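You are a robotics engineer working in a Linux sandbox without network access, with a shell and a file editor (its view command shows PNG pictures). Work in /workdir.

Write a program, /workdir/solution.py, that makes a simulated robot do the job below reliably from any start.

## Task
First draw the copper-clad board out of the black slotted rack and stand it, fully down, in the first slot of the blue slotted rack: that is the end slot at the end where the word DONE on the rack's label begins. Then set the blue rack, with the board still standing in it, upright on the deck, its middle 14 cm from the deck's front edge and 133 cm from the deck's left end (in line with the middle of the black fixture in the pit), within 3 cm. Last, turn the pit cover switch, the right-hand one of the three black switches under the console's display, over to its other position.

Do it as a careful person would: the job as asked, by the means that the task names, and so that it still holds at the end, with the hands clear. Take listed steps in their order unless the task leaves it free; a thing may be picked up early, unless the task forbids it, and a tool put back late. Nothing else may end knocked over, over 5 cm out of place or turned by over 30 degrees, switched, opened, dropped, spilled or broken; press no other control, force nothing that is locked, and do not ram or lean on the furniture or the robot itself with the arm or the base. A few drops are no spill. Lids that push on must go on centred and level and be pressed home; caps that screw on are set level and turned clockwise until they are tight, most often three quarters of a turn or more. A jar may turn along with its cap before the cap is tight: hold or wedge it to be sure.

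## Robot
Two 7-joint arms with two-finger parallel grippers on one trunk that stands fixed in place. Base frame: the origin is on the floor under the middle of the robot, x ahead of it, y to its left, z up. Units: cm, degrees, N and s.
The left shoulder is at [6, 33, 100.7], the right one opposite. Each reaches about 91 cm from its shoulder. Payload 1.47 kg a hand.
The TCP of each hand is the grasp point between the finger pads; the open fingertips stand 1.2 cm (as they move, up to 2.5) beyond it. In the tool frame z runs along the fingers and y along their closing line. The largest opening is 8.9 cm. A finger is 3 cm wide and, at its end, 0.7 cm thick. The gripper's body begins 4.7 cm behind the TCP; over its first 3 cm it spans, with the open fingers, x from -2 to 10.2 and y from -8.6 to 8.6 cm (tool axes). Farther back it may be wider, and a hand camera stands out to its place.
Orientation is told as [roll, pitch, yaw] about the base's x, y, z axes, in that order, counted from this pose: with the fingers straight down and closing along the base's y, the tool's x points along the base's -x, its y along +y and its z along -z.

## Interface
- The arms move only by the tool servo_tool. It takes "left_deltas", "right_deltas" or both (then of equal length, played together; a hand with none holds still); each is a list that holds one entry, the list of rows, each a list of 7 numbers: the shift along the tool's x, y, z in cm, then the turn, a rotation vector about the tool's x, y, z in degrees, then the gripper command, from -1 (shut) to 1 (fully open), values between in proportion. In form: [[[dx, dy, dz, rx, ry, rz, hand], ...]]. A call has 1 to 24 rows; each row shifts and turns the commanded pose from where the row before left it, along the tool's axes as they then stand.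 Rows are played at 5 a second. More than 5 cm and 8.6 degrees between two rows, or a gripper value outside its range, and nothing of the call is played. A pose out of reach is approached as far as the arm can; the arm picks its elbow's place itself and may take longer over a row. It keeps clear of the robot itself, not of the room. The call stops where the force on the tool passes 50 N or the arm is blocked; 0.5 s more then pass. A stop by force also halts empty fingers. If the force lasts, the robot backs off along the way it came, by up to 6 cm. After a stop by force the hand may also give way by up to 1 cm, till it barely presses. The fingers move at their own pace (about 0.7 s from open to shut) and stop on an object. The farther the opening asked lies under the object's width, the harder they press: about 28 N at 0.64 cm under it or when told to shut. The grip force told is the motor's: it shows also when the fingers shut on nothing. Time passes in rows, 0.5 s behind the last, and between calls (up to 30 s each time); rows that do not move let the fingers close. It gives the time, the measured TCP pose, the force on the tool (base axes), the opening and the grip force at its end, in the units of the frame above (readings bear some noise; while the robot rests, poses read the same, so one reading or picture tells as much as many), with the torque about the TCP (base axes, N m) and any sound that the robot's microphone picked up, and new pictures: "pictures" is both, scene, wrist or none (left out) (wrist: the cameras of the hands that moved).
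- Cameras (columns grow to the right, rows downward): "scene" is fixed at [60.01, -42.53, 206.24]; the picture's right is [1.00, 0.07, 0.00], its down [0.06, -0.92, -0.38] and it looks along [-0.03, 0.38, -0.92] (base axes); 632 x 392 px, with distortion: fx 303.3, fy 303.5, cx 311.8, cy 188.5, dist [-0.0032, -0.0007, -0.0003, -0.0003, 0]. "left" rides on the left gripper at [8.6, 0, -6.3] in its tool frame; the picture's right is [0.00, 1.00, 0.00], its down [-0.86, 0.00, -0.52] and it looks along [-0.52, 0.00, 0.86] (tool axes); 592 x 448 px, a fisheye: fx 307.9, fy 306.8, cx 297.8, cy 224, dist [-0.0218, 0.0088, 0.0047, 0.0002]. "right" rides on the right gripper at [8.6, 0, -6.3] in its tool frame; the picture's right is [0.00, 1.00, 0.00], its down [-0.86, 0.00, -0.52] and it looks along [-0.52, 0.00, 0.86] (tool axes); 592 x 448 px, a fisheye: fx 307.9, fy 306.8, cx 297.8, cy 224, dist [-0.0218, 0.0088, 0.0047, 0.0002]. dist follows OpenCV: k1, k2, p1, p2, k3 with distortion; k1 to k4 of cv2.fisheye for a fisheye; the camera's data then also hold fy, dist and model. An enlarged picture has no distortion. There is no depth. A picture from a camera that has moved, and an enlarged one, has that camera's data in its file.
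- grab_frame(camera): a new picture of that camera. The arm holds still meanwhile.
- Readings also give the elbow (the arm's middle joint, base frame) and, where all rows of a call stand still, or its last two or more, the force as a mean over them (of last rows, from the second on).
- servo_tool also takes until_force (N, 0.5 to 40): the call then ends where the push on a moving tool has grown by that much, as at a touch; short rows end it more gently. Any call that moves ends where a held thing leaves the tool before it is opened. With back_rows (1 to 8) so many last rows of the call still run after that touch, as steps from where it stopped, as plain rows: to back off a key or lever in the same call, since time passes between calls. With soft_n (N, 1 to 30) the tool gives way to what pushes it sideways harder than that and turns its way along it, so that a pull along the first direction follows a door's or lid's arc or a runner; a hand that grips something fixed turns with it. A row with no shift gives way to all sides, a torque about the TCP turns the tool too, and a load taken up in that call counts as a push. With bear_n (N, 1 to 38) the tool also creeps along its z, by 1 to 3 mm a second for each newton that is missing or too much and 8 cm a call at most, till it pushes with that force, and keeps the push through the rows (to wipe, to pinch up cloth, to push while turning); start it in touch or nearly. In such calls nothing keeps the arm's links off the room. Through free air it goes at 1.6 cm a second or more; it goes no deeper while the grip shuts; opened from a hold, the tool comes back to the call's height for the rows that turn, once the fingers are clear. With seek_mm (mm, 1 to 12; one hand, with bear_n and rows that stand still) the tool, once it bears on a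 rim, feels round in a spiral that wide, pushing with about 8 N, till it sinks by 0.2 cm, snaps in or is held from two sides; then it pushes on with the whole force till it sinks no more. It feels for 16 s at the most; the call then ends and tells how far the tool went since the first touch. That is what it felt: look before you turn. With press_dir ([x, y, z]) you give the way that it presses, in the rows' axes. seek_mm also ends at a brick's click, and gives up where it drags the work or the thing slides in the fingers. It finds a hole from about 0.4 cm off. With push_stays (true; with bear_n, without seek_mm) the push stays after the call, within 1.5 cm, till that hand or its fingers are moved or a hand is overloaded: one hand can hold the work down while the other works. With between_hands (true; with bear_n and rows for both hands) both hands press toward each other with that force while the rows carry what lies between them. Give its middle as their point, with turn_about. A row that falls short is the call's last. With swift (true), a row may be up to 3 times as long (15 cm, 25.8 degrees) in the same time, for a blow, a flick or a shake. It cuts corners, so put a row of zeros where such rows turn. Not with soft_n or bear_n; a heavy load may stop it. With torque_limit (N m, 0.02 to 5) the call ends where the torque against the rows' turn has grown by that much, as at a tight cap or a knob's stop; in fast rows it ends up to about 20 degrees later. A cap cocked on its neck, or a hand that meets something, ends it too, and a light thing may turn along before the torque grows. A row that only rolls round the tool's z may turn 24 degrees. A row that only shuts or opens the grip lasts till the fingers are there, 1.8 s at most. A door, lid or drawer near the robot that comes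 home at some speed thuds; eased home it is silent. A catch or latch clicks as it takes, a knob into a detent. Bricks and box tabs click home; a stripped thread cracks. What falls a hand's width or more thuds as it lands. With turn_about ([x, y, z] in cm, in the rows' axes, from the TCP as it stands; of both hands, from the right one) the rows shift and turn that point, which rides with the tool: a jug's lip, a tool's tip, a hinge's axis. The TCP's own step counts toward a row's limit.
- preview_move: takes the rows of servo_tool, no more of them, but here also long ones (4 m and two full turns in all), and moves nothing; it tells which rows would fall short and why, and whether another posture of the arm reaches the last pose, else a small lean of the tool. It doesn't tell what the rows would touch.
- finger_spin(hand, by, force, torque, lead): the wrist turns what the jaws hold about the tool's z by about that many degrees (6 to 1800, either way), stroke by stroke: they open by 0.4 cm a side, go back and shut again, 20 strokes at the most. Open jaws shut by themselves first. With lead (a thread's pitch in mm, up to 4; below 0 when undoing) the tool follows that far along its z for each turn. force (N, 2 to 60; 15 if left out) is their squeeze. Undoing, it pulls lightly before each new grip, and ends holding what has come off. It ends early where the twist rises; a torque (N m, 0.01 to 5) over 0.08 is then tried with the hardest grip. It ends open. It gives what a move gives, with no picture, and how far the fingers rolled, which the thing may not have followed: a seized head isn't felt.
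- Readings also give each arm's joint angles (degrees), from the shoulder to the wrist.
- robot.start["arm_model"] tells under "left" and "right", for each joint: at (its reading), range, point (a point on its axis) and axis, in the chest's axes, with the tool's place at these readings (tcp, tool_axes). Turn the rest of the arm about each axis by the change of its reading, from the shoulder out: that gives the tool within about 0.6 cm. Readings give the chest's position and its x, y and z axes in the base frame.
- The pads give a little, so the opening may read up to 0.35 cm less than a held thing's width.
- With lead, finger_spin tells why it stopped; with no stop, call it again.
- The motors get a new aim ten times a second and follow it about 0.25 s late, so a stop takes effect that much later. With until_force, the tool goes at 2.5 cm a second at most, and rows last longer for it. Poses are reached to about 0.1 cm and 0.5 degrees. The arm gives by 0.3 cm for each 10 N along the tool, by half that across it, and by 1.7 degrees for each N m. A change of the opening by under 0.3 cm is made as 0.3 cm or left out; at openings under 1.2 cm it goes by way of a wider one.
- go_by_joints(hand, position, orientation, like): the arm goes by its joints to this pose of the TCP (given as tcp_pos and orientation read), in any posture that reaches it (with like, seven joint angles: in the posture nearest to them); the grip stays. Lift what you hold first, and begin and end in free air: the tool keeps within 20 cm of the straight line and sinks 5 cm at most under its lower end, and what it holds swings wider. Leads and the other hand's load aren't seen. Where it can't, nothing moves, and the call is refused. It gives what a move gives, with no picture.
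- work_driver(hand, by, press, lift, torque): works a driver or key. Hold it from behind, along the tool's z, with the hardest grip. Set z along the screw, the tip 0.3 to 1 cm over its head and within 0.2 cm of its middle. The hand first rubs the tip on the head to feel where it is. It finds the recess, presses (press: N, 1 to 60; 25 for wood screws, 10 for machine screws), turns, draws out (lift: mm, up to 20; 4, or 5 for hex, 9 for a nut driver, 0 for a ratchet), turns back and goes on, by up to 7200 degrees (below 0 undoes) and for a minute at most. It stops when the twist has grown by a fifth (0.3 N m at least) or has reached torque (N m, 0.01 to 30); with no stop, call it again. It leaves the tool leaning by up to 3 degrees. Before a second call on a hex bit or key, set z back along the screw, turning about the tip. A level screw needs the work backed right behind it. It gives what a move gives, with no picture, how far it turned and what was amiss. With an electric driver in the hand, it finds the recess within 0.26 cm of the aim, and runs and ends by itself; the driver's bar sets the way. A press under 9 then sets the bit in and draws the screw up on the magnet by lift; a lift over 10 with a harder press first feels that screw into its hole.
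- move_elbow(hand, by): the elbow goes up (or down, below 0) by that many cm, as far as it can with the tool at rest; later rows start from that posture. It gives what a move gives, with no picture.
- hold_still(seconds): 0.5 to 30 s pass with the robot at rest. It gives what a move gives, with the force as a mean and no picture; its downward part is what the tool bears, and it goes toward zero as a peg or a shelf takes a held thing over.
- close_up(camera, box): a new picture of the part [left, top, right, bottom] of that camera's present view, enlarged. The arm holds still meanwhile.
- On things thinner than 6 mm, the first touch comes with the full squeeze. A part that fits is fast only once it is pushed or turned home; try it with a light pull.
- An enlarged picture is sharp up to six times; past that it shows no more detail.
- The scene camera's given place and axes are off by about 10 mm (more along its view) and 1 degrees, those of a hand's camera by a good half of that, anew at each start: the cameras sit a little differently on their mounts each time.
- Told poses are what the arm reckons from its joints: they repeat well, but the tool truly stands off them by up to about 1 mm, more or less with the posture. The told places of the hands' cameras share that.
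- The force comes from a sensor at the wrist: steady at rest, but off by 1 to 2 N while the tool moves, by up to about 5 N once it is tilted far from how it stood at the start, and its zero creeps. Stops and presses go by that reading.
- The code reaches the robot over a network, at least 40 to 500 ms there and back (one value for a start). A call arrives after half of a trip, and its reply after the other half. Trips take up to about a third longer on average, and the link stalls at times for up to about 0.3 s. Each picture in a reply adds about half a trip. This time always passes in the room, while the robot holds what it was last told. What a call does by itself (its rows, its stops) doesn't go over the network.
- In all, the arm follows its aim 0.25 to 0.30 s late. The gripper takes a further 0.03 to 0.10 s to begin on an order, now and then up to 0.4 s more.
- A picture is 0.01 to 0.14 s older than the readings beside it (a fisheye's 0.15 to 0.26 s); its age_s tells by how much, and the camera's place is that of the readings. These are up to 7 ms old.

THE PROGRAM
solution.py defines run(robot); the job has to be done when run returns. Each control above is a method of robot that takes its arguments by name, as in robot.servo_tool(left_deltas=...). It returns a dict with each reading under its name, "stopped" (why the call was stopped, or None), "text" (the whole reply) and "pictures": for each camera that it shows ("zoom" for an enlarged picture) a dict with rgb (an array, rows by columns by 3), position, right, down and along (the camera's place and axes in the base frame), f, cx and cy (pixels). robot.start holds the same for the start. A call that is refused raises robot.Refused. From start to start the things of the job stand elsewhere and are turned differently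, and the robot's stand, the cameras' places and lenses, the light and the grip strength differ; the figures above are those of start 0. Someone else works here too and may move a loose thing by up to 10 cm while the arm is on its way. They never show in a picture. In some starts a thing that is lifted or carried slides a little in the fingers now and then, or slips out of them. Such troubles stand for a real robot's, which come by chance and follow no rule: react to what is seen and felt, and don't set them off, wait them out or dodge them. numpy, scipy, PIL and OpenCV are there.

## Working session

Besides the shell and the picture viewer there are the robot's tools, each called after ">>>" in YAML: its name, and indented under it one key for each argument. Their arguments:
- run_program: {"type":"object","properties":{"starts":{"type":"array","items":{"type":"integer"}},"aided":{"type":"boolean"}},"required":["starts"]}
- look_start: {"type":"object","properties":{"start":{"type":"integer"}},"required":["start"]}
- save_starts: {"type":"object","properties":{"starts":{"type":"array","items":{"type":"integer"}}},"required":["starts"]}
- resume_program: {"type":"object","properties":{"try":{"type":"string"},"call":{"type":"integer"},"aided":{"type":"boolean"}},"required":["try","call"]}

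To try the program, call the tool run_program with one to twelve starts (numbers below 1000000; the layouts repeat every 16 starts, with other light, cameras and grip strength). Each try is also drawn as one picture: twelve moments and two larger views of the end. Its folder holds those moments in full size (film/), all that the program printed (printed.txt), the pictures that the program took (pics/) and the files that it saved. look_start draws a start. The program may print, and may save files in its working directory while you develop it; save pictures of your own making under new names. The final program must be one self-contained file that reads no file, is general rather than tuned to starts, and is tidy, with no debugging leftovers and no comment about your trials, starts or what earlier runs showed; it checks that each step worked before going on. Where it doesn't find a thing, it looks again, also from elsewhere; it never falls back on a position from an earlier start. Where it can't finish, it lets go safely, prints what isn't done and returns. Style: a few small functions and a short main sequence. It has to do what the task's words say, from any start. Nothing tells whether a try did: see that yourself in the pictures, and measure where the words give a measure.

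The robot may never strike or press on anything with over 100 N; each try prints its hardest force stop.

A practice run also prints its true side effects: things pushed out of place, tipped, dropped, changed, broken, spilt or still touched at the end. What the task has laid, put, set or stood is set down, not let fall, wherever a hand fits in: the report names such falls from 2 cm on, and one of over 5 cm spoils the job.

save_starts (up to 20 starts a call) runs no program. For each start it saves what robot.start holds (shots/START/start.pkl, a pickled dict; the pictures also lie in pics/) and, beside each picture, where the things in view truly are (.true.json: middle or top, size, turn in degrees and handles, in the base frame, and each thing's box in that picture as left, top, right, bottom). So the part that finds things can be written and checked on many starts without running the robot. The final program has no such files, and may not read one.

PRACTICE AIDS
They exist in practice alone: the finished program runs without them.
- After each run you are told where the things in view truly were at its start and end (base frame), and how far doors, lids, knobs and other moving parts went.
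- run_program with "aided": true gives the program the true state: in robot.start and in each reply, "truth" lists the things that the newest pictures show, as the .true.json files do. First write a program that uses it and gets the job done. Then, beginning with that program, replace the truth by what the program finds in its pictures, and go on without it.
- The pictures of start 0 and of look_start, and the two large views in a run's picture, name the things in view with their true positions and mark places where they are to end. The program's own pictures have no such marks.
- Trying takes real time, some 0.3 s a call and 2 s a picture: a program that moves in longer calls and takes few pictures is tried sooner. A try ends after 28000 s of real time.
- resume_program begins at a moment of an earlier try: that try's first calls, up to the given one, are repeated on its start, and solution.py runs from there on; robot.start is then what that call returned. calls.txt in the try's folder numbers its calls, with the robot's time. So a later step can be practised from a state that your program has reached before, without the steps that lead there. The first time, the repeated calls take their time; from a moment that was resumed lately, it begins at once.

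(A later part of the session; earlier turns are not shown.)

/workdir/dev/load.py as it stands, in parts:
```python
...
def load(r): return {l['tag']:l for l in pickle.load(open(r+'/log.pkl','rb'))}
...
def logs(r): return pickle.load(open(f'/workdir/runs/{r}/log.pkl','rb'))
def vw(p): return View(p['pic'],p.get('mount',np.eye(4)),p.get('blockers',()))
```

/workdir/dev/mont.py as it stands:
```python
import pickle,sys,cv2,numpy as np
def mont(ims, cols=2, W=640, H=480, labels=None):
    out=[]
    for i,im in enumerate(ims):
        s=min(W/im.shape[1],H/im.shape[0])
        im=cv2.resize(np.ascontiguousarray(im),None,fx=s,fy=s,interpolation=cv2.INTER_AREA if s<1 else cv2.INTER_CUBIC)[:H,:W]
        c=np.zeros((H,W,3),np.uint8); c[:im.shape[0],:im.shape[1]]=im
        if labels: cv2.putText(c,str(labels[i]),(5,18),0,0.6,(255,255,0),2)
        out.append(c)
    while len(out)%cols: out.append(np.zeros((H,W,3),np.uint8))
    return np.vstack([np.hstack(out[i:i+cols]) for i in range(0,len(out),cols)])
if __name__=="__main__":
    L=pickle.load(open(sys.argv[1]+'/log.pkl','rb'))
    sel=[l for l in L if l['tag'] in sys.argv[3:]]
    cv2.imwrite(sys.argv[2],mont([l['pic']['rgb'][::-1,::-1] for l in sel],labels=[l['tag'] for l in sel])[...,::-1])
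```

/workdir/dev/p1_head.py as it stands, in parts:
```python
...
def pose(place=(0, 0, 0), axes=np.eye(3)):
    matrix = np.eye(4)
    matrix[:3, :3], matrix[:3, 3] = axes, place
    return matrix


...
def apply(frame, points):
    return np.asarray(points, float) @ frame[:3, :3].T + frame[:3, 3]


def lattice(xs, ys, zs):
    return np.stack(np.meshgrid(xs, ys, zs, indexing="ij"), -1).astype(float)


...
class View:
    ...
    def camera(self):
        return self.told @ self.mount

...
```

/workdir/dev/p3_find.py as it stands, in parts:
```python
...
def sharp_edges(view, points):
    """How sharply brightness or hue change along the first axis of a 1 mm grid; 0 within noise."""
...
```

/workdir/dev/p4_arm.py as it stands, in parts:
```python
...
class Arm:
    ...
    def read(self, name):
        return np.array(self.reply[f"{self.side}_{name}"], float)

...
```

```bash
cd /workdir/dev && cat p5_steps.py debug.py; cat sh.sh; cat stat.py; cat mv.py; cat load.py
```

```text
# ---------------------------------------------------------------- looking round

def eye(place, axes):
    """The tool pose that puts the hand's camera at a place."""
    return pose(place - axes @ HAND_CAMERA, axes)


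LEANING = attitude(0, 25, 180)
LEFT_POSTURE, RIGHT_POSTURE = [30, 10, 0, 95, -15, 55, 35], [-10, -10, 0, 90, 0, 90, 90]
LEFT_READY, RIGHT_READY = pose([42, 15, 122], LEANING), pose([40, -40, 118], attitude(0, -10, 90))
LEFT_SPOTS = [eye([0, 6, 36], LEANING), eye([0, 1, 25], LEANING), eye([0, 3, 28], attitude(0, 25, 145)),
              eye([-9, 8, 29], attitude(0, 40, 165)), eye([-2, 10, 27], turn("x", -15) @ attitude(0, 25, 195))]
WATCHING = eye([0, -23, 27], attitude(0, -35, 90))
RIGHT_SPOTS = [eye([-20, -13, 28], attitude(0, -10, 55)), eye([-3, -12, 25], attitude(0, 0, 90)),
               eye([3, -15, 27], attitude(0, -8, 110)), WATCHING]


def sight_rack(arm, near, spot, **options):
    """Find the blue rack from a spot in its frame, or from round about. Returns view and rack."""
    for aside in ([0, 0, 0], [-2, 0, 5], [-2, 7, 5], [-2, -7, 5]):
        view = arm.look_from(levelled(near) @ pose(aside) @ spot)
        rack = find_rack(view, near, **options)
        if rack is not None:
            return view, rack
    raise Failed("the blue rack is not where it was seen")


def search_blue_rack(robot, left, right):
    """The blue rack's rough pose: from the scene camera, else from the left hand passing over."""
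    right.swing(RIGHT_READY, RIGHT_POSTURE)
    left.swing(LEFT_READY, LEFT_POSTURE)
    rack = glimpse_blue_rack(robot)
    for y in (-5, 15, -20, 40):
        if rack is not None:
            break
        view = left.look_from(eye([55, y, 124], LEANING))
        rack = find_rack(view, pose(view.camera[:3, 3] - [0, 0, 38]), free=ANY_POSE)
    if rack is None:
        raise Failed("the blue rack was not found")
    return levelled(sight_rack(left, rack, LEFT_SPOTS[0], free=ANY_POSE)[1])


def calibrate(arm, rack, spots):
    """Measure the camera's seat on the hand against the blue rack. Returns the rack and the views."""
    for _ in range(3):
        views, sightings = zip(*(sight_rack(arm, rack, spot, free=ANY_POSE) for spot in spots))
        mount, rack, error = solve_mount(views, sightings)
        if error < 0.5:
            arm.mount = mount
            return rack, views
        rack = levelled(sightings[-1])
    raise Failed(f"the {arm.side} hand's views of the blue rack disagree")


def survey_deck(left, rack, view_at_rack):
    """The frame of the deck's front left corner."""
    for back, y in ((15, 72), (19, 84), (11, 58)):
        left.swing(left.within_reach(pose([rack[0, 3] - back, y, rack[2, 3] + 32], LEANING)), LEFT_POSTURE)
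        view = left.look_from(left.aim)
        front = find_front_edge([view_at_rack, view], rack[2, 3])
        corner = None if front is None else find_deck_corner(view, front)
        if corner is not None:
            left.swing(LEFT_READY, LEFT_POSTURE)
            return corner
    raise Failed("the deck's front left corner was not found")


def look_round(robot, left, right):
    """Returns the blue rack, the y of its first slot, and the deck's corner."""
    rack, views = calibrate(left, search_blue_rack(robot, left, right), LEFT_SPOTS)
    deck = survey_deck(left, rack, views[0])
    rack_from_right, views = calibrate(right, rack, RIGHT_SPOTS)
    return raised(rack_from_right, rack[2, 3] - rack_from_right[2, 3]), first_slot(views[0], rack_from_right), deck


# ---------------------------------------------------------------- the board

BOARD_GRASP = pose([0, 0, 4.2], LEANING)
ABOVE_BOARD = pose([0, 0, 12], LEANING)


def search_black_rack(left, blue_rack, deck):
    for leftward in (27, 42, 20, 57):
        near = pose(blue_rack[:3, 3] + leftward * deck[:3, 1], deck[:3, :3])
        rack = find_rack(left.look_from(near @ eye([4, 0, 33], LEANING)), near, blue=False)
        if rack is not None:
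            return rack
    raise Failed("the black rack was not found")


def hover_over_board(left, rack):
    """Look down on the black rack till the board shows right under the hand. Returns its pose."""
    guesses = itertools.cycle(SLOTS[::-5])
    slot = next(guesses)
    for _ in range(10):
        board = standing_in(rack, slot)
        view = left.look_from(board @ ABOVE_BOARD, board_box(board))
        found = find_rack(view, rack, blue=False)
        rack = rack if found is None else found
        view.blockers.pop()
        slot = board_slot(view, rack)
        if slot is None or found is None:
            slot = next(guesses)
        elif distance(board, standing_in(rack, slot)) < 0.5:
            return standing_in(rack, slot)
    raise Failed("no board shows in the black rack")


def watch_board(left, right, rack, held):
    """How the board now sits in the left hand, as the right hand's camera sees it."""
    for _ in range(2):
        view = right.look()
        share, seen = fit_teeth(view, rack)
        if share > 0.6 and distance(seen, rack) < 0.5:
            view.told = rack @ np.linalg.inv(seen) @ view.told
        board = fit_board_face(view, left.tool @ held, BOARD_GRASP[2, 3])
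        if board is not None and left.read("width") > BOARD_THICKNESS / 2:
            return np.linalg.inv(left.tool) @ board
    raise Failed("the board is not in the hand")


def take_board(left, black_rack):
    left.grip = -0.4
    board = hover_over_board(left, black_rack)
    left.move(board @ ABOVE_BOARD)
    if not left.move(board @ BOARD_GRASP, 0.5, until_force=4):
        raise Failed("the fingers met something on their way to the board")
    left.set_grip(-1)
    if not BOARD_THICKNESS / 2 < left.read("width") < 3 * BOARD_THICKNESS:
        raise Failed("the fingers did not close on the board")
    return np.linalg.inv(BOARD_GRASP)


def draw_up(left, right, rack, held):
    """Raise the board till it is seen to be clear of the racks' teeth."""
    for _ in range(5):
        left.move(raised(left.aim, rack[2, 3] + RACK_TOP + 1.2 - lowest_corner(left.tool @ held)), 0.6)
        held = watch_board(left, right, rack, held)
        if lowest_corner(left.tool @ held) > rack[2, 3] + RACK_TOP + 0.7:
            return held
    raise Failed("the board does not come out of its slot")


def inspect(left, right, rack, held):
    """The blue rack and the hold on the board, as both hands' cameras see them now."""
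    view = left.look(board_box(left.tool @ held))
    found = find_rack(view, rack)
    rack = sight_rack(right, rack, WATCHING)[1] if found is None else found
    held = np.linalg.inv(left.tool) @ fit_board_edge(view, left.tool @ held)
    if 1 < distance(right.aim, rack @ WATCHING) and distance(left.aim, rack @ WATCHING) > 19:
        right.move(rack @ WATCHING)
    return rack, watch_board(left, right, rack, held)


def over_slot(rack, slot, gap, held):
    """The tool pose that holds the board's foot a gap above a slot's mouth."""
    return rack @ pose([0, slot, RACK_TOP + gap + BOARD_HALF[1]]) @ np.linalg.inv(held)


def line_up(left, right, rack, slot, held):
    """Bring the board above a slot of the blue rack. Returns the rack and the hold, as seen last."""
    for _ in range(8):
        aimed_at = over_slot(rack, slot, 1.0, held)
        if not left.move(aimed_at, 0.5, 2.0, until_force=2.5):
            held = draw_up(left, right, rack, held)
            continue
        rack, held = inspect(left, right, rack, held)
        if np.all(abs(step_between(aimed_at, over_slot(rack, slot, 1.0, held))) < [0.5] * 3 + [1.2] * 3):
            return rack, held
    raise Failed("the board could not be brought over the slot")


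def feel_for_slot(left, rack, slot, held):
    """Dip the board's foot at the slot, and a little to either side, till it meets no tooth."""
    for aside in (0, 0.07, -0.07, 0.14, -0.14, 0.21, -0.21):
        left.trim(over_slot(rack, slot + aside, 0.6, held), apply(rack, [0, slot + aside, RACK_TOP]))
        if left.move(raised(left.aim, -1.4), 0.12, until_force=2.5):
            return True
        left.move(raised(left.aim, 0.6), 0.3)
    return False


def insert_board(left, right, rack, slot, held):
    """Lower the board in the slot till it is seen to stand on the rack's floor. Returns the rack."""
    for _ in range(4):
        rack, held = line_up(left, right, rack, slot, draw_up(left, right, rack, held))
        if feel_for_slot(left, rack, slot, held):
            depth = lowest_corner(left.tool @ held) - rack[2, 3] - RACK_FLOOR
            left.move(raised(left.aim, -depth - 0.2), 0.3, until_force=4)
            rack, held = inspect(left, right, rack, held)
            if is_seated(left.tool @ held, rack, slot):
                return rack
    raise Failed("the board does not go into the slot")


def move_board(left, right, rack, slot, deck):
    held = take_board(left, search_black_rack(left, rack, deck))
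    rack = insert_board(left, right, rack, slot, held)
    left.set_grip(-0.4)
    if board_slot(left.look_from(raised(left.aim, 8)), rack) != slot:
        raise Failed("the board does not stand in the first slot")
    left.grip = 1.0
    left.move(rack @ pose([-4, 30, 32], LEANING))
    return rack


# ---------------------------------------------------------------- the blue rack

COMB_GRASP = pose([-8.5, 0.5, 3.7], attitude(0, 0, 90))
ABOVE_COMB = pose([-6, -3, 22], attitude(0, 0, 90))


def carry_rack(right, rack, goal):
    """Take the rack by its near comb and carry it low, first out and then along the deck."""
    right.move(raised(rack @ COMB_GRASP, 7))
    if right.move(rack @ COMB_GRASP, 0.5, until_force=5):
        right.set_grip(-1)
        if abs(right.read("width") - (RACK_WALL - COMB_IN)) < 0.6:
            right.move(raised(right.aim, 1.5), 0.4)
            for station in (goal @ pose([0, step_between(goal, rack)[1], 0]), goal):
                if not right.move(raised(station, 1.5) @ COMB_GRASP, 0.5, 3.0, until_force=4):
                    break
            right.move(raised(right.aim, -1.6), 0.2, until_force=8)
        right.set_grip(0.5)
    right.move(raised(right.aim, 8), 1.5)
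    return levelled(raised(right.aim, -8) @ np.linalg.inv(COMB_GRASP))


def place_rack(right, rack, slot, deck):
    goal = deck @ pose([GOAL_FROM_FRONT, -GOAL_FROM_LEFT, 0])
    right.grip = 0.5
    for _ in range(6):
        rack = raised(rack, deck[2, 3] - rack[2, 3])
        _, rack = sight_rack(right, rack, ABOVE_COMB, slots=SLOTS[SLOTS != slot])
        if distance(rack, goal) < 1:
            board = fit_board_face(right.look_from(rack @ WATCHING), standing_in(rack, slot), 0)
            if board is None or not is_seated(board, rack, slot):
                raise Failed("the board no longer stands in the blue rack")
            return
        rack = carry_rack(right, rack, goal)
    raise Failed("the blue rack did not get to its place")


# ---------------------------------------------------------------- the switch

FACING = attitude(0, 73, 180)


def search_switch(left, deck):
    """The right-hand switch's rough place, as a frame with x into the console."""
    views, pixels = [], []
    for y in (18, 6, 28, -4, 40):
        spot = deck @ pose([20, y - deck[1, 3], 30], FACING)
        view = left.look_from(spot)
        pixel = switch_pixel(view, deck)
        if pixel is not None:
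            views.append(view)
            pixels.append(pixel)
        if len(views) > 1:
            place, error = triangulate(views[-2:], pixels[-2:])
            if error < 0.5:
                return pose(place, deck[:3, :3])
    raise Failed("the three switches under the display were not found")


def read_switch(left, near):
    """The frame on the front of the switch's bar, on its axis, and the bar's angle."""
    views, stripes = [], []
    for place in ([-13, 7, 3], [-13, -4, 1], [-15, 2, 7], [-17, 0, 0]):
        view = left.look_from(near @ pose(place, FACING))
        radius = 3 * view.focal[0] / distance(view.camera, near)
        zoom = left.look_closely(view.project(near[:3, 3]), radius)
        stripe = stripe_pixels(zoom)
        if stripe is not None:
            views.append(zoom)
            stripes.append(stripe)
        if len(views) > 1:
            middle, error = triangulate(views[-2:], np.mean(stripes[-2:], axis=1))
            face = pose(middle, near[:3, :3])
            angles = [stripe_angle(*sighting, face) for sighting in zip(views[-2:], stripes[-2:])]
            if error < 0.15 and np.ptp(angles) < 8 and distance(face, near) < 5:
                angle = np.mean(angles)
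                return face @ pose(turn("x", angle) @ [0, 0, -STRIPE_ABOVE_AXIS]), angle
    raise Failed("the stripe on the pit cover switch could not be made out")


def turn_switch(left, deck):
    """Turn the switch's bar from its slant to the same slant on the other side of upright."""
    def hand(angle, off):
        return face @ pose([-off, 0, 0], turn("x", angle) @ FACING)

    near = search_switch(left, deck)
    face, angle = read_switch(left, near)
    wanted = -angle
    for _ in range(3):
        left.grip = -0.3
        left.move(hand(angle, 6))
        if left.move(hand(angle, 1.2), 0.4, until_force=6):
            left.set_grip(-1)
            left.move(hand(wanted, 1.2), spin=4.0)
            left.set_grip(-0.3)
        left.move(pose(-7 * face[:3, 0]) @ left.aim, 1.5)
        left.grip = 1.0
        face, angle = read_switch(left, near)
        if abs(angle - wanted) < 10:
            return
    raise Failed("the pit cover switch did not go over")


# ---------------------------------------------------------------- the job

def run(robot):
    left, right = Arm(robot, "left"), Arm(robot, "right")
    to_do = ["stand the board in the blue rack", "place the blue rack", "turn the pit cover switch"]
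    try:
        rack, slot, deck = look_round(robot, left, right)
        rack = move_board(left, right, rack, slot, deck)
        to_do.pop(0)
        place_rack(right, rack, slot, deck)
        to_do.pop(0)
        turn_switch(left, deck)
        print("The job is done.")
    except (Failed, robot.Refused) as reason:
        print(f"Not done: {', '.join(to_do)} ({reason}).")
        left.let_go()
        right.let_go()


# ======== development logging ========
import pickle as _pk, time as _tm, traceback as _tb
np.set_printoptions(precision=2, suppress=True, linewidth=250)
_F = []; _P = []; _T = {}; _S = dict(n=0, depth=0)
def _fmt(x):
    if isinstance(x, np.ndarray) and x.shape == (4, 4): return "P" + str(np.r_[x[:3, 3], Rotation.from_matrix(x[:3, :3]).as_euler("xyz", degrees=True)])
    if isinstance(x, (tuple, list)): return "(" + ", ".join(map(_fmt, x)) + ")"
    if isinstance(x, View): return f"V{x.picture.get('no')}"
    if isinstance(x, Arm): return x.side
    if isinstance(x, (float, np.floating)): return f"{x:.3f}"
    return str(x)[:100]
def _log(s): _F.append("  " * _S["depth"] + s)
def _wrap(name, nest):
    f = globals()[name]
    def g(*a, **k):
        if nest: _log(f"> {name}"); _S["depth"] += 1
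        if a and isinstance(a[0], View):
            _P[a[0].picture["no"]].update(mount=a[0].mount, blockers=list(a[0].blockers))
            _P[a[0].picture["no"]].setdefault("calls", []).append((name, a[1:], k))
        try: r = f(*a, **k)
        finally: _S["depth"] -= nest
        sh = _fmt(getattr(a[0], "share", "")) if a and isinstance(a[0], View) else ""
        _log(f"= {name} {_fmt(a[0]) if sh else ''} -> {_fmt(r)} {sh}")
        _S[name] = _S.get(name, 0) + 1
        return r
    globals()[name] = g
for _n in "fit_board_edge find_rack solve_mount first_slot board_slot fit_board_face find_front_edge find_deck_corner switch_pixel stripe_angle triangulate glimpse_blue_rack is_seated".split():
    if _n in globals(): _wrap(_n, 0)
for _n in "feel_for_slot search_blue_rack calibrate survey_deck search_black_rack hover_over_board watch_board take_board draw_up line_up insert_board carry_rack place_rack search_switch read_switch turn_switch".split():
    if _n in globals(): _wrap(_n, 1)
class _Robot:
    def __init__(self, r): self.r, self.start, self.Refused = r, r.start, r.Refused
    def __getattr__(self, name):
        def call(**k):
            out = getattr(self.r, name)(**k); _S["n"] += 1
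            s = f"#{_S['n']} {name}"
            side = k.get("hand") or next((x[:-7] for x in k if x.endswith("_deltas")), None)
            if side and name != "preview_move":
                g = lambda x: np.array(out[f"{side}_{x}"])
                s += f" {side} t={out['time']} {g('tcp_pos')} {g('orientation')} F{g('ft_force')} T{g('torque')} w{g('width')} q{g('joint angles').round().astype(int)} {k.get('until_force', '')}"
                if out["stopped"]: s += " STOP " + out["stopped"][:150]
                s += "".join(" " + l for l in out["text"].split("\n") if "heard" in l or "reach" in l)
            for c, p in (out.get("pictures") or {}).items():
                p["no"] = len(_P); _P.append(dict(pic=p, truth=out.get("truth"), call=_S["n"])); s += f" V{p['no']} {k}"
            for t in out.get("truth") or []:
                if t["name"] not in ("copper-clad board", "done rack", "waiting rack", "first cover switch"): continue
                v = np.array([*t["centre"], t["tilt"] / 20, (t["yaw"] if "rack" in t["name"] else 0) / 10] if "switch" not in t["name"] else [*t["pivot"], t.get("now", 0) / 10])
                if t["name"] not in _T or abs(v - _T[t["name"]]).max() > 0.015: s += f"\n{'  ' * _S['depth']}      TRUE {t['name']} {v}"; _T[t["name"]] = v
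            _log(s)
            return out
        return call
_run = run
def run(robot):
    try: _run(_Robot(robot))
    except Exception: print(_tb.format_exc()[-400:])
    finally:
        open("full.txt", "w").write("\n".join(_F) + "\n"); _pk.dump(_P, open("log.pkl", "wb"))
        print({k: _S.get(k) for k in ("n", "solve_mount", "line_up", "draw_up", "carry_rack", "read_switch")}, len(_P))
#!/bin/bash
grep -v "grab_frame" /workdir/runs/$1/full.txt | sed 's/  */ /g; s/ T\[[^]]*\]//; s/ q\[[^]]*\]//; s/servo_tool//; s/\[ /[/g; s/ \]/]/g; s/copper-clad //; s/ (left hand).*//; s/^ //'
import sys,re,glob,numpy as np
for r in sorted(sum((glob.glob(f'/workdir/runs/{a}*') for a in sys.argv[1:]),[])):
    t=open(r+'/full.txt').read()
    sh=[float(x) for x in re.findall(r'= find_rack V\d+ -> .* ([\d.]+)\n',t)]
    face=[(float(a),float(b)) for a,b in re.findall(r'= fit_board_face .*\(([-\d.]+), ([\d.]+)\)',t)]
    taps=sum(x.count('STOP') for x in re.findall(r'> feel_for_slot.*?= feel_for_slot',t,re.S))
    F=max(np.linalg.norm([float(x) for x in f.split()]) for f in re.findall(r' F\[(.*?)\]',t))
    print(r.split('start')[1],'None',len(re.findall(r'= (?:find|fit|board|switch|glimpse).*-> None',t)),'rack',sorted(sh)[:4],'face',np.min(face,0) if face else '','cal',re.findall(r'solve_mount.*, ([\d.]+)\)',t),'miss',taps,'stops',t.count('STOP'),'F%.0f'%F,'reach',t.count('reach'))
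import sys,pickle,cv2
sys.path.insert(0,'/workdir/dev')
from mont import mont
ims=[];lab=[]
for a in sys.argv[1:]:
    r,tags=a.split(':'); P=pickle.load(open(f'/workdir/runs/{r}/log.pkl','rb'))
    for t in tags.split(','): ims.append(P[int(t)]['pic']['rgb']); lab.append(r[4:]+' V'+t)
cv2.imwrite('/tmp/a.png',mont(ims,min(3,len(ims)),444,336,lab)[...,::-1])
import glob,pickle,time,sys
for f in sorted(glob.glob('/workdir/dev/p[0-9]_*.py')): exec(compile(open(f).read(),f,'exec'))
np.set_printoptions(precision=2,suppress=True,linewidth=200)
def load(r): return {l['tag']:l for l in pickle.load(open(r+'/log.pkl','rb'))}
def tr(l,n): return {t['name']:t for t in l['truth']}[n]
def rk(l,n='done rack'): return pose(np.array(tr(l,n)['centre'])-[0,0,3],turn('z',tr(l,n)['yaw']+90))
def mk(l,m=np.eye(4)):
    w=l.get('width') or {'pre':2.7,'over':.13,'down':.13,'rpre':6.7}.get(l['tag'],8.9)
    b=gripper_boxes(pose(l['pos'],l['R']),w)
    if l['tag'] in('over','down'): b.append(board_box(pose(l['pos']-[0,0,4.4])))
    return View(l['pic'],m,b)
def logs(r): return pickle.load(open(f'/workdir/runs/{r}/log.pkl','rb'))
def vw(p): return View(p['pic'],p.get('mount',np.eye(4)),p.get('blockers',()))
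```

View /workdir/start0/pics/000_scene.png

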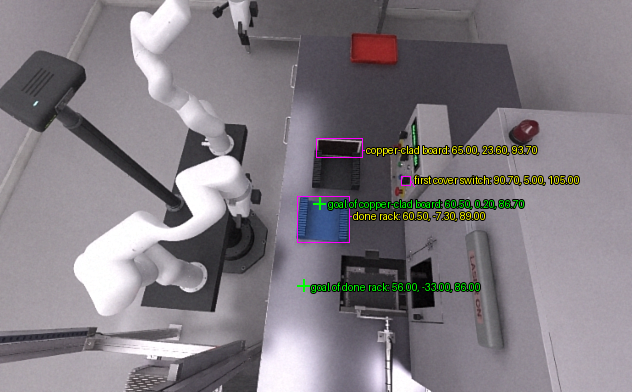

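```bash
cd /workdir && ls runs | tail -20; ls runs/012_start103; dev/sh.sh 012_start103 | cut -c1-170 | head -190
```

```text
009_start2
010_start0
010_start10
010_start2
010_start5
011_start0
011_start10
011_start12
012_start101
012_start102
012_start103
012_start104
012_start105
012_start106
012_start107
012_start108
012_start109
012_start110
012_start111
012_start112
calls.txt
film
film.png
full.txt
log.pkl
pics
printed.txt
solution.py
> search_blue_rack
#1 go_by_joints right t=5.0 [40.03 -39.99 118.03] [0.2 -10.1 90.1] F[0.5 -0.3 0.4] w8.88 
TRUE board [60. 28.6 93.7 4.45 0.]
TRUE done rack [57.8 -1.4 89. 0. -9.]
TRUE first cover switch [87. 10. 105. 0.]
#2 go_by_joints left t=7.9 [42.01 14.92 121.97] [-0.1 25. 179.8] F[0. 0. -0.1] w8.88 
TRUE waiting rack [60. 21. 89. 0. -9.]
#4 close_up V1 {'camera': 'scene', 'box': [154, 155, 295, 296]}
= find_rack V1 -> P[59.74 -1.36 85.73 0.18 -1.51 1.13] 1.000
= glimpse_blue_rack -> P[59.74 -1.36 85.73 0. 0. 1.13] 
#5  left t=11.3 [54.46 4.63 112.39] [0. 25.1 -178.9] F[-0.1 0. -0.2] w8.88 
= find_rack V2 -> P[57.77 -1.24 87.18 0.31 0.2 0.33] 0.985
= search_blue_rack -> P[57.77 -1.24 87.18 0. 0. 0.33] 
> calibrate
#7  left t=14.5 [52.6 4.83 113.85] [0. 25.2 -179.4] F[0. -0.2 -0.2] w8.88 
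= find_rack V3 -> P[57.78 -1.19 87.16 0.29 0.16 0.36] 0.989
#9  left t=18.5 [52.65 -0.16 102.86] [0. 25.1 -179.4] F[0. -0.1 -0.2] w8.88 
= find_rack V4 -> P[57.78 -1.3 87.24 0.48 0.19 0.33] 0.957
#11  left t=22.6 [53.56 4.72 105.89] [0.3 25.1 145.7] F[-0.1 -0.1 -0.1] w8.88 
= find_rack V5 -> P[57.8 -1.22 87.18 0.62 0.01 0.35] 0.971
#13  left t=26.4 [46.24 7.39 105.83] [0.1 40. 165.4] F[0. -0.1 -0.2] w8.88 
= find_rack V6 -> P[57.48 -1.13 87.15 0.47 0.21 0.44] 0.971
#15  left t=30.6 [50.77 5.13 105.53] [15.8 20.3 -158.3] F[-0.1 -0.2 -0.2] w8.88 
= find_rack V7 -> P[57.74 -0.98 87.13 0.31 0.36 0.19] 0.965
= solve_mount -> (P[-0.25 -0.12 1.23 0.13 0.6 0.2], P[57.82 -1.31 85.99 0. 0. 0.2], 0.213) 
= calibrate -> (P[57.82 -1.31 85.99 0. 0. 0.2], (V3, V4, V5, V6, V7)) 
> survey_deck
#17 go_by_joints left t=36.0 [42.9 71.89 118.02] [0. 24.9 179.9] F[-0.1 -0.1 -0.1] w8.88 
#18  left t=38.0 [42.83 71.97 118.01] [0. 24.9 179.9] F[-0.1 0. -0.2] w8.88 
= find_front_edge -> P[36.7 0.19 85.99 0. 0. 0.3] 
= find_deck_corner V8 -> P[36.15 104.93 85.99 0. 0. 0.3] 0.015
#20 go_by_joints left t=41.5 [41.98 14.99 122.02] [0.2 25.2 -179.9] F[-0.1 0. -0.2] w8.88 
= survey_deck -> P[36.15 104.93 85.99 0. 0. 0.3] 
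> calibrate
#21  right t=44.5 [43.42 -6.53 109.21] [0.1 -10.1 55.] F[0.4 -0.4 0.4] w8.88 
= find_rack V9 -> P[57.58 -1.06 85.68 -0.24 0.88 -0.28] 0.921
#23  right t=48.9 [54.95 -4.79 104.64] [-0.4 0.2 89.9] F[-0.1 0.3 -0.4] w8.88 
= find_rack V10 -> P[57.49 -1.13 85.59 -0.53 0.36 -0.38] 0.990
#25  right t=52.6 [57.76 -7.52 107.91] [-0.2 -8. 110.] F[0.7 0.1 -0.1] w8.88 
= find_rack V11 -> P[57.39 -1.17 85.67 -0.5 0.14 -0.28] 0.984
#27  right t=56.5 [57.9 -13.7 112.73] [-0.4 -34.8 90.4] F[2.2 -1.5 1.6] w8.88 
= find_rack V12 -> P[57.5 -1.08 85.96 -0.58 0.25 -0.19] 0.953
= solve_mount -> (P[0.09 -0.2 -0.63 -0.52 -0.44 0.13], P[57.63 -1.43 86.19 0. 0. -0.74], 0.310) 
= calibrate -> (P[57.63 -1.43 86.19 0. 0. -0.74], (V9, V10, V11, V12)) 
= first_slot V9 -> 7.500 0.000
> search_black_rack
#29  left t=61.9 [56.35 25.62 109.58] [0.1 24.9 -179.9] F[-0.3 0. -0.2] w8.88 
= find_rack V13 -> P[60. 21.05 85.99 0. 0. 0.21] 0.767
= search_black_rack -> P[60. 21.05 85.99 0. 0. 0.21] 
> take_board
> hover_over_board
#31  left t=65.4 [59.93 28.65 105.53] [-0.3 24.6 -179.7] F[-0.2 0. -0.3] w2.65 
= find_rack V14 -> P[60.03 21.03 85.99 0. 0. 0.29] 0.776
= board_slot V14 -> 7.500 (0.987, 7.800, 0.392)
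= hover_over_board -> P[59.99 28.53 93.59 0. 0. 0.29] 
#33  left t=68.3 [60. 28.58 105.53] [-0.3 24.6 -179.7] F[-0.2 0. -0.1] w2.65 
#34  left t=72.5 [59.87 28.57 97.75] [-0.2 24.6 -179.7] F[-0.1 0.1 -0.3] w2.65 4
#35  left t=73.9 [59.87 28.54 97.76] [-0.2 24.6 -179.8] F[0.1 -0.5 -0.1] w0.13 
TRUE board [60. 28.6 93.7 4.5 0.]
= take_board -> P[-1.77 -0. 3.81 180. -25. -0.] 
> insert_board
> draw_up
#36  left t=77.2 [59.91 28.51 104.27] [-0.2 24.6 -179.7] F[0. 0.3 -1.7] w0.13 
TRUE board [60. 28.5 100.2 4.5 0.]
> watch_board
= fit_board_face V15 -> P[60.26 28.52 100.43 0.18 0.38 0.38] (0.233, 0.953)
= watch_board -> P[-1.28 0. 3.64 180. -24.98 -0.] 
= draw_up -> P[-1.28 0. 3.64 180. -24.98 -0.] 
> line_up
#38  left t=83.5 [58.48 16.79 103.79] [-0.2 24.6 179.9] F[0. 0.1 -1.7] w0.13 2.5
TRUE board [58.6 16.8 99.1 4.5 0.]
#39  left t=88.7 [57.29 6.58 103.49] [-0.6 24.5 179.1] F[-0.1 0.1 -1.6] w0.13 2.5 STOP stopped in row 23
TRUE board [57.4 6.6 98.9 4.55 0.]
TRUE done rack [57.8 -2. 89. 0. -8.8]
> draw_up
#40  left t=90.0 [57.3 6.58 103.98] [-0.6 24.5 179.1] F[-0.1 0. -1.6] w0.13 
TRUE board [57.5 6.6 99.3 4.55 0.]
> watch_board
= fit_board_face V16 -> P[57.46 6.62 99.61 0.55 -0.64 -0.66] (0.258, 0.938)
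= watch_board -> P[-1.66 0. 4.05 180. -23.86 -0.] 
#42  left t=92.5 [57.35 6.6 104.62] [-0.6 24.5 179.1] F[-0.1 0.1 -1.6] w0.13 
TRUE board [57.5 6.7 100. 4.55 0.]
> watch_board
= fit_board_face V17 -> P[57.76 6.64 100.39 0.55 0.19 -0.65] (0.263, 0.625)
= watch_board -> P[-1.38 0. 4.02 180. -24.69 -0.] 
= draw_up -> P[-1.38 0. 4.02 180. -24.69 -0.] 
#44  left t=94.6 [57.32 6.08 104.12] [0. 24.7 179.4] F[-0.3 0.2 -1.6] w0.13 2.5
TRUE board [57.5 6.1 99.4 4.5 0.]
TRUE board [57.5 6.1 99.5 4.5 0.]
= find_rack V18 -> P[57.89 -1.96 85.99 0. 0. 1.94] 0.915
= fit_board_edge V18 -> P[57.74 6.19 99.89 -0. -0.01 -0.37] (1.000, [0.11 0.23])
> watch_board
= fit_board_face V19 -> P[57.56 6.19 99.65 -0. -1.03 -0.37] (0.236, 0.781)
= watch_board -> P[-1.65 -0.11 4.16 -179.9 -23.67 -0.25] 
#47  left t=99.0 [57.52 5.43 104.38] [0. 23.7 -178.3] F[-0.1 0.1 -1.4] w0.13 2.5
TRUE board [57.6 5.4 99.7 4.5 0.]
= find_rack V20 -> P[57.87 -1.91 85.99 0. 0. 1.91] 0.952
= fit_board_edge V20 -> P[57.68 5.58 99.91 0. -0.03 1.95] (1.000, [0.04 0.02])
> watch_board
= fit_board_face V21 -> P[57.64 5.58 99.92 0. -0.09 1.95] (0.243, 0.891)
= watch_board -> P[-1.68 -0.15 4.13 -179.89 -23.61 -0.27] 
= line_up -> (P[57.87 -1.91 85.99 0. 0. 1.91], P[-1.68 -0.15 4.13 -179.89 -23.61 -0.27]) 
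> feel_for_slot
#50  left t=103.2 [57.52 5.42 103.93] [0. 23.7 -178.3] F[-0.3 0.1 -1.5] w0.13 
TRUE board [57.6 5.4 99.3 4.5 0.]
#51  left t=105.2 [57.5 5.41 103.54] [0. 23.5 -178.3] F[0.4 0.1 0.4] w0.13 2.5 STOP stopped in row 7
TRUE board [57.6 5.4 98.9 4.5 0.]
#52  left t=106.6 [57.51 5.41 104.15] [0. 23.7 -178.3] F[-0.3 0.1 -1.6] w0.13 
TRUE board [57.6 5.4 99.5 4.5 0.]
#53  left t=107.8 [57.48 5.52 103.93] [0. 23.7 -178.3] F[-0.3 0. -1.6] w0.13 
TRUE board [57.5 5.5 99.3 4.5 0.]
#54  left t=111.2 [57.43 5.53 102.55] [0. 23.7 -178.3] F[-0.2 0.2 -1.5] w0.13 2.5
TRUE board [57.5 5.5 97.9 4.5 0.]
= feel_for_slot -> True 
#55  left t=115.2 [57.44 5.47 98.34] [0. 23.6 -178.3] F[0. 0.2 0.1] w0.13 4 STOP stopped in row 17
TRUE board [57.5 5.5 93.7 4.5 0.]
= find_rack V22 -> P[57.89 -1.95 85.99 0. 0. 1.98] 0.957
= fit_board_edge V22 -> P[57.55 5.59 93.88 0. 0.01 2.] (1.000, [-0.03 0.05])
> watch_board
= fit_board_face V23 -> P[57.48 5.59 93.77 0. 0.19 2.] (0.162, 0.609)
= watch_board -> P[-1.79 -0.12 4.2 -179.86 -23.79 -0.33] 
= is_seated -> True 
= insert_board -> P[57.89 -1.95 85.99 0. 0. 1.98] 
#58  left t=119.7 [57.44 5.46 98.34] [0. 23.6 -178.3] F[-0.1 0.1 -0.2] w2.67 
TRUE board [57.5 5.4 93.7 4.55 0.]
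#59  left t=121.5 [57.44 5.46 106.33] [0. 23.6 -178.3] F[-0.2 0.1 -0.2] w2.67 
= board_slot V24 -> 7.500 (0.997, 7.400, 0.400)
#61  left t=124.3 [52.87 27.93 117.94] [0.2 24.9 -178.] F[-0.2 0. -0.2] w8.88 
> place_rack
#62  right t=126.6 [52.11 -5.24 107.91] [-0.5 0.4 91.8] F[0. 0. -0.1] w6.68 
= find_rack V25 -> P[57.62 -1.92 85.99 0. 0. 0.95] 0.827
> carry_rack
#64  right t=130.3 [49.22 -1.63 96.56] [-0.3 0. 90.7] F[-0.1 0.1 -0.2] w6.68 
#65  right t=134.4 [49.28 -1.62 89.6] [-0.3 0. 90.7] F[-0.2 0.1 -0.2] w6.68 5
#66  right t=135.8 [49.25 -1.61 89.61] [-0.2 0. 90.9] F[-1.5 0. 0.4] w3.49 
TRUE board [57.6 5.4 93.7 4.55 0.]
TRUE done rack [57.9 -2. 89. 0. -8.8]
#67  right t=138.0 [49.19 -1.64 91.1] [-0.4 0. 90.7] F[-0.2 0.4 -7.] w3.49 
TRUE board [57.6 5.5 95.2 4.45 0.]
TRUE done rack [57.8 -2.1 90.5 0. -8.9]
#68  right t=141.8 [42.38 -1.62 90.97] [-0.4 0.2 90.2] F[0. 0. -7.] w3.49 4
TRUE board [50.8 5.5 95. 4.45 0.]
TRUE done rack [51. -2.2 90.3 0. -8.9]
#69  right t=147.2 [42.46 -13.36 91.1] [-0.5 0.1 90.1] F[-0.2 0.1 -6.9] w3.49 4
TRUE board [50.9 -6.3 95.1 4.45 0.]
TRUE done rack [51. -13.9 90.4 0. -8.9]
#70  right t=152.7 [42.45 -25.12 91.05] [-0.4 0.2 90.2] F[-0.2 0.1 -7.] w3.49 4
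TRUE board [50.9 -18.1 95. 4.4 0.]
TRUE done rack [51. -25.7 90.4 0.05 -8.9]
#71  right t=154.7 [42.47 -27.51 91.12] [-0.4 0.2 90.2] F[-0.1 0.1 -6.9] w3.49 4
TRUE board [50.9 -20.4 95.1 4.4 0.]
TRUE done rack [51.1 -28.1 90.4 0.05 -8.9]
#72  right t=157.3 [42.48 -27.52 89.66] [-0.6 -0.2 90.4] F[-1.1 -0.6 0.3] w3.49 8
TRUE board [50.9 -20.6 93.7 4.5 0.]
TRUE done rack [51.1 -28.1 89. 0. -8.9]
#73  right t=159.2 [42.47 -27.49 89.67] [-0.6 -0.1 90.4] F[0. 0. -0.1] w6.68 
TRUE board [50.8 -20.6 93.7 4.5 0.]
TRUE done rack [51. -28.1 89. 0. -8.9]
#74  right t=161.4 [42.46 -27.5 97.48] [-0.2 0. 90.4] F[-0.2 -0.1 -0.1] w6.68 
= carry_rack -> P[50.85 -28. 85.89 0. 0. 0.3] 
#75  right t=163.2 [44.94 -31.04 107.91] [-0.2 0. 90.5] F[-0.1 0.1 -0.1] w6.68 
= find_rack V26 -> None 0.646
#77  right t=166.6 [42.85 -31.01 112.92] [-0.3 0.2 90.3] F[-0.1 0.2 -0.2] w6.68 
= find_rack V27 -> None 0.728
#79  right t=170.4 [42.83 -23.99 112.9] [-0.2 0.2 90.3] F[-0.3 0.3 -0.2] w6.68 
= find_rack V28 -> P[50.83 -27.95 85.99 0. 0. 0.27] 0.789
#81  right t=174.8 [50.93 -40.27 112.75] [-0.3 -34.5 90.3] F[2.2 -0.9 1.5] w6.68 
= fit_board_face V29 -> P[50.87 -20.45 93.88 0. 0.04 0.27] (0.208, 0.828)
= is_seated -> True 
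= place_rack -> None 
> turn_switch
> search_switch
#83  left t=177.8 [56.61 18.09 115.96] [-0.2 73. -179.9] F[-0.4 0.1 -0.3] w8.88 
= switch_pixel -> [363.03 141.73] 
#85  left t=180.4 [56.61 6.15 116.03] [-0.2 73. -179.8] F[-0.3 0.2 -0.3] w8.88 
= switch_pixel -> [267.85 141.6] 
= triangulate -> ([86.63 9.95 104.51], 0.038) 
= search_switch -> P[86.63 9.95 104.51 0. 0. 0.3] 
> read_switch
#87  left t=183.5 [73.54 16.93 107.51] [-0.1 73. -179.7] F[-0.2 0.3 -0.2] w8.88 
#89 close_up V33 {'camera': 'left', 'box': [360, 128, 448, 216]}
#90  left t=185.7 [73.61 5.94 105.56] [-0.1 73.1 -179.8] F[-0.2 0.1 -0.3] w8.88 
#92 close_up V35 {'camera': 'left', 'box': [186, 98, 283, 195]}
= triangulate -> ([83.99 10.55 105.85], 0.027) 
= stripe_angle -> -30.412 
= stripe_angle -> -30.328 
= read_switch -> (P[84. 10.04 104.99 0. 0. 0.3], -30.370) 
#93  left t=188.8 [77.98 10.11 104.96] [62.9 55.3 -121.1] F[-0.2 0.2 -0.1] w3.16 
#94  left t=193.2 [82.79 10.09 105.01] [63.6 55.4 -120.7] F[-0.1 0.2 -0.3] w3.16 6
#95  left t=194.7 [82.79 10.02 105.06] [63.4 55.9 -121.1] F[-0.2 -1.1 1.5] w0.84 
```

```bash
cd /workdir && cat dev/t16.py; python3 dev/t16.py 2>&1 | tail -30
```

```text
exec(open('/workdir/dev/load.py').read())
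for r in sorted(sum((glob.glob(f'/workdir/runs/{a}*') for a in sys.argv[1:]),[])):
    P=logs(r.split('/')[-1])
    for p in P:
        for name,a,kw in p.get('calls',[]):
            if name!='find_deck_corner': continue
            v=vw(p); c=find_deck_corner(v,*a)
            if c is None: print(r[-8:],None); continue
            e=sharp_edges(v,apply(c,lattice(np.arange(-4,4,.1),np.arange(-8,8.1,.25),0)[:,:,0]))[32:48].max(0)
            print(r[-8:],c[:2,3],'%.1f'%(v.share*1e3),(e[::4]*1e3).astype(int))
```

```bash
cd /workdir && python3 dev/t16.py 010 011 012 2>&1 | tail -30; python3 dev/mv.py 012_start101:8 012_start102:8 012_start104:8 012_start105:8 012_start106:8 012_start107:8 012_start108:8 012_start109:8 012_start110:8
```

```text
0_start0 [41.5  99.94] 30.0 [18 21 30 30 30 30 30 30 30  0  0  0  0  0  0  0  3]
_start10 [36.17 95.04] 13.8 [0 0 0 0 0 0 0 0 0 0 0 0 0 0 0 0 0]
0_start2 [ 36.58 100.29] 28.0 [ 0  0  0  1 30 30 30 30 30  0  0  0  0  0  0  0  0]
0_start5 [31.6  99.92] 27.3 [ 0  0  0  0  0 22 30 30 29  0  0  0  0  0  0  0  0]
1_start0 [ 41.67 100.06] 30.0 [ 0  0 30 30 30 30 30 30 28  0  0  0  0  0  0  0  1]
_start10 [36.1  95.03] 14.3 [27  0  0  0  0  0  0  0  0  0  0  0  0  0  0  0  0]
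_start12 [ 31.33 105.04] 25.1 [30 30 30 30 30 30 30 30 30  0  0  0  0  0  0  0  0]
start101 [31.85 99.98] 30.0 [ 0  0 19 26 30 30 30 30 29  0  0  0  0  0  0  0  0]
start102 [ 36.33 100.13] 30.0 [ 0  0  0 30 30 30 30 30 30  0  0  0  0  0  0  1  2]
start103 [ 36.15 104.93] 15.4 [30 30 30 30 30 30 30 30 30  1  0  0  0  0  0  0  0]
start104 [31.2 95. ] 6.8 [0 0 0 0 0 0 0 0 8 0 0 0 0 0 0 0 0]
start105 [36.18 99.77] 20.8 [ 0  0 30 30 30 30 30 30 29  0  0  0  0  0  0  0  0]
start106 [36.1  94.87] 18.0 [17 16 18 19 19 19 29 30 18  0  0  0  0  0  0  0  0]
start107 [31.13 94.98] 26.0 [24  0  0  0  0  0  0  0  0  0  0  0  0  0  0  0  0]
start108 [ 31.85 104.9 ] 14.3 [30 30 30 30 30 30 30 30 18  0  0  0  0  0  0  0  0]
start109 [ 36.47 100.01] 30.0 [27 27 30 30 30 30 30 30 30  1  0  0  0  0  0  0  0]
start110 [ 36.15 100.  ] 27.9 [30 30 30 30 30 30 30 30 30  1  0  0  0  0  0  0  0]
start111 [36.47 94.88] 7.1 [30 30 24 21 19 16 19 24 14  0  0  0  0  0  0  0  0]
start112 [ 41.4  100.01] 28.9 [22 26 30 30 30 30 30 30 30  1  0  0  0  0  0  0  0]
```

View /tmp/a.png

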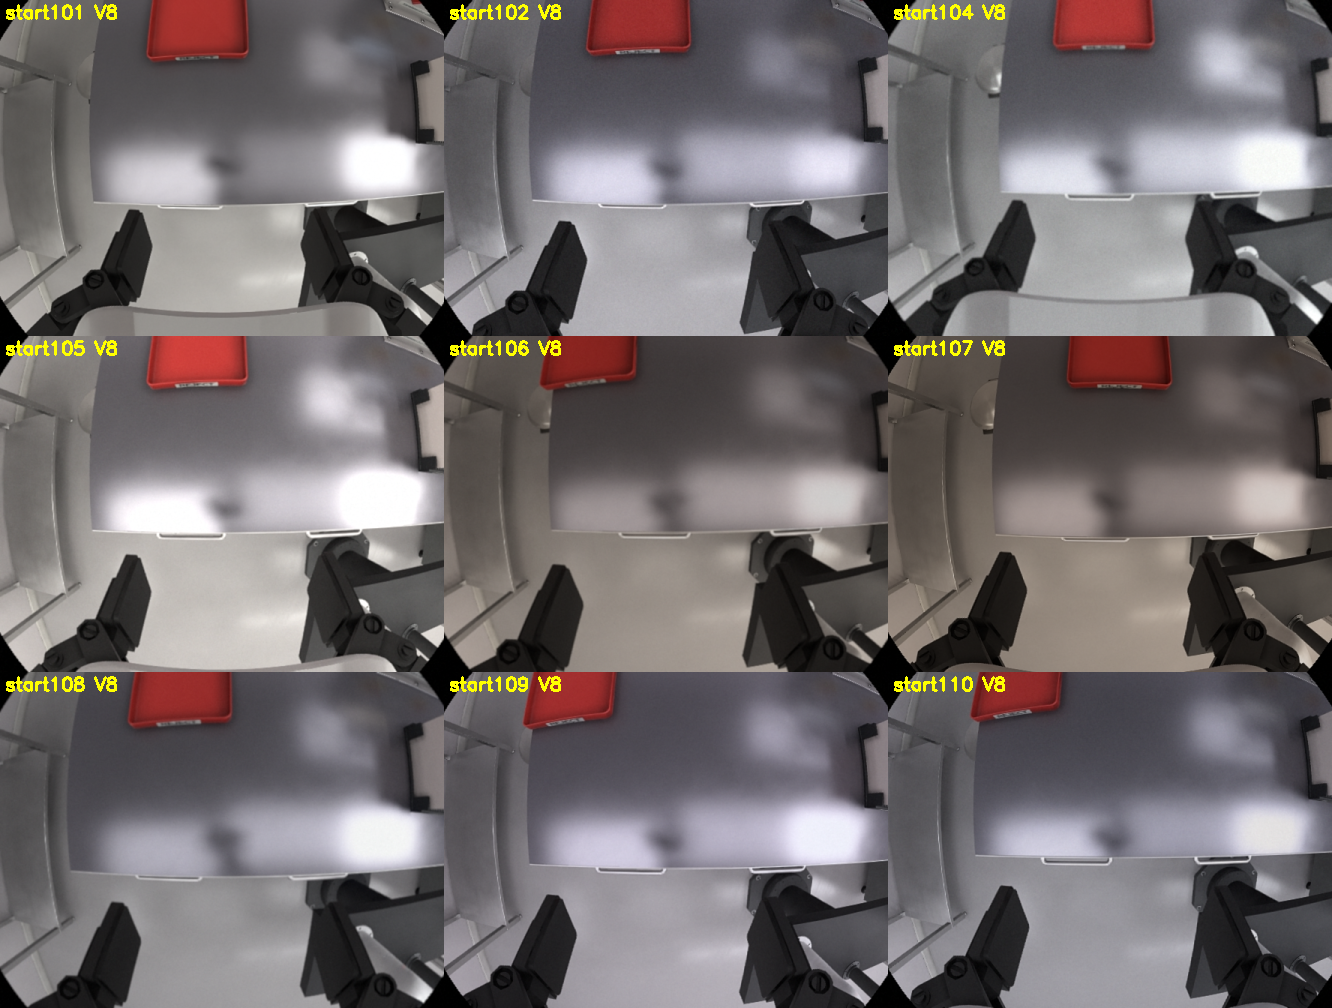

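```bash
cd /workdir && cat > dev/t17.py <<'E'
exec(open('/workdir/dev/load.py').read())
for r in sorted(sum((glob.glob(f'/workdir/runs/{a}*') for a in sys.argv[1:]),[])):
    P=logs(r.split('/')[-1])
    for p in P:
        for name,a,kw in p.get('calls',[]):
            if name!='find_deck_corner': continue
            v=vw(p); front=a[0]
            v.blockers=[(f,lo,[hi[0],hi[1],min(hi[2],1.5)]) for f,lo,hi in v.blockers]
            ys = apply(np.linalg.inv(front), v.camera[:3, 3])[1] + np.arange(0, 48, 0.1)
            out=[]
            for x0,x1,q in((1,22,50),(4,26,50),(8,26,50),(1,26,60)):
                grid = apply(front, lattice(np.arange(x0, x1, 0.25), ys, 0)[:, :, 0].swapaxes(0, 1))
                s=np.percentile(sharp_edges(v,grid),q,axis=1); f=np.argmax(s>0)
                c=front @ pose([0, ys[f + s[f:f + 10].argmax()], 0]); out.append('%.1f/%4.1f'%(c[1,3],s[f:f+10].max()*1e3))
            e=sharp_edges(v,apply(c,lattice(np.arange(-4,4,.1),np.arange(-4,4.1,.25),0)[:,:,0]))[32:48].max(0)
            print(r[-8:],*out,(e[::4]*1e3).astype(int))
E
python3 dev/t17.py 009 010 011 012
```

```text
9_start2 100.4/29.3 100.4/29.0 100.4/29.5 100.4/29.4 [30 30 30 30 30  0  0  0  0]
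0_start0 99.9/30.0 99.9/30.0 99.9/30.0 99.9/30.0 [30 30 30 30 30  0  0  0  0]
_start10 95.0/13.8 95.0/21.6 95.0/25.9 95.0/24.8 [30 30 30 30 14  0  0  0  0]
0_start2 100.3/28.0 100.3/28.2 100.3/28.7 100.3/28.3 [30 30 30 30 30  1  0  0  0]
0_start5 99.9/27.3 99.9/25.6 99.9/25.1 99.9/27.6 [30 30 30 30 29  0  0  0  0]
1_start0 100.1/30.0 100.1/30.0 100.1/30.0 100.1/30.0 [30 30 30 30 28  0  0  0  1]
_start10 95.0/14.6 95.0/21.7 95.0/24.3 95.0/22.6 [29 30 30 28 13  0  0  0  0]
_start12 105.0/25.1 105.0/25.0 105.0/26.2 105.0/25.6 [30 30 30 30 30  0  0  0  0]
start101 100.0/30.0 100.0/30.0 100.0/30.0 100.0/30.0 [30 30 30 30 28  0  0  0  0]
start102 100.1/30.0 100.1/29.8 100.1/29.5 100.1/30.0 [30 30 30 30 30  1  0  0  0]
start103 104.9/15.4 104.9/14.3 104.9/13.8 104.9/16.7 [30 30 30 30 30  1  0  0  0]
start104 95.0/ 6.8 95.0/14.2 95.0/16.4 95.0/16.3 [4 5 7 9 8 0 0 0 0]
start105 99.8/20.8 99.7/20.4 99.7/20.6 99.8/21.0 [30 30 30 30 29  0  0  0  0]
start106 94.9/18.0 94.9/25.7 94.9/26.7 94.9/26.7 [19 19 29 30 18  0  0  0  0]
start107 95.0/26.0 95.0/30.0 95.0/30.0 95.0/30.0 [26 28 30 30 22  0  0  0  0]
start108 104.9/14.3 104.9/12.4 104.9/11.7 104.9/14.4 [30 30 30 30 18  0  0  0  0]
start109 100.0/30.0 100.0/30.0 100.0/29.9 100.0/30.0 [30 30 30 30 30  1  0  0  0]
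start110 100.0/27.9 100.0/28.2 100.0/27.0 100.0/28.8 [30 30 30 30 30  1  0  0  0]
start111 94.9/ 7.1 94.9/16.8 94.9/18.2 94.9/17.8 [29 28 27 26 14  0  0  0  0]
start112 100.0/28.9 100.0/28.0 100.0/26.4 100.0/29.8 [30 30 30 30 30  1  0  0  0]
```

```bash
cd /workdir && cat runs/01[012]*/full.txt | grep "servo_tool left" | grep -o " w0\.[0-4][0-9]*" | sort | uniq -c; cat runs/01[012]*/full.txt | grep "servo_tool right" | grep -o " w[0-4]\.[0-9]*" | sort | uniq -c; grep -h "STOP" runs/01[012]*/full.txt | sed 's/.*STOP//' | sed 's/[0-9.]\+/N/g' | sort | uniq -c
```

```text
     18  w0.11
     83  w0.12
     79  w0.13
     70  w0.14
     37  w3.47
     54  w3.48
     19  w3.49
      1  w3.51
      1  w3.53
     20  stopped in row N (left hand): the force on the tool changed by as much as was asked; the commanded pose now lies on the row's line, as far along as t
     12  stopped in row N (left hand): the force on the tool changed by as much as was asked; the commanded pose now lies on the row's line, as far along as th
      1  stopped in row N (right hand): the force on the tool changed by as much as was asked; the commanded pose now lies on the row's line, as far along as 
      1  stopped in row N (right hand): the force on the tool changed by as much as was asked; the commanded pose now lies on the row's line, as far along as t
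```

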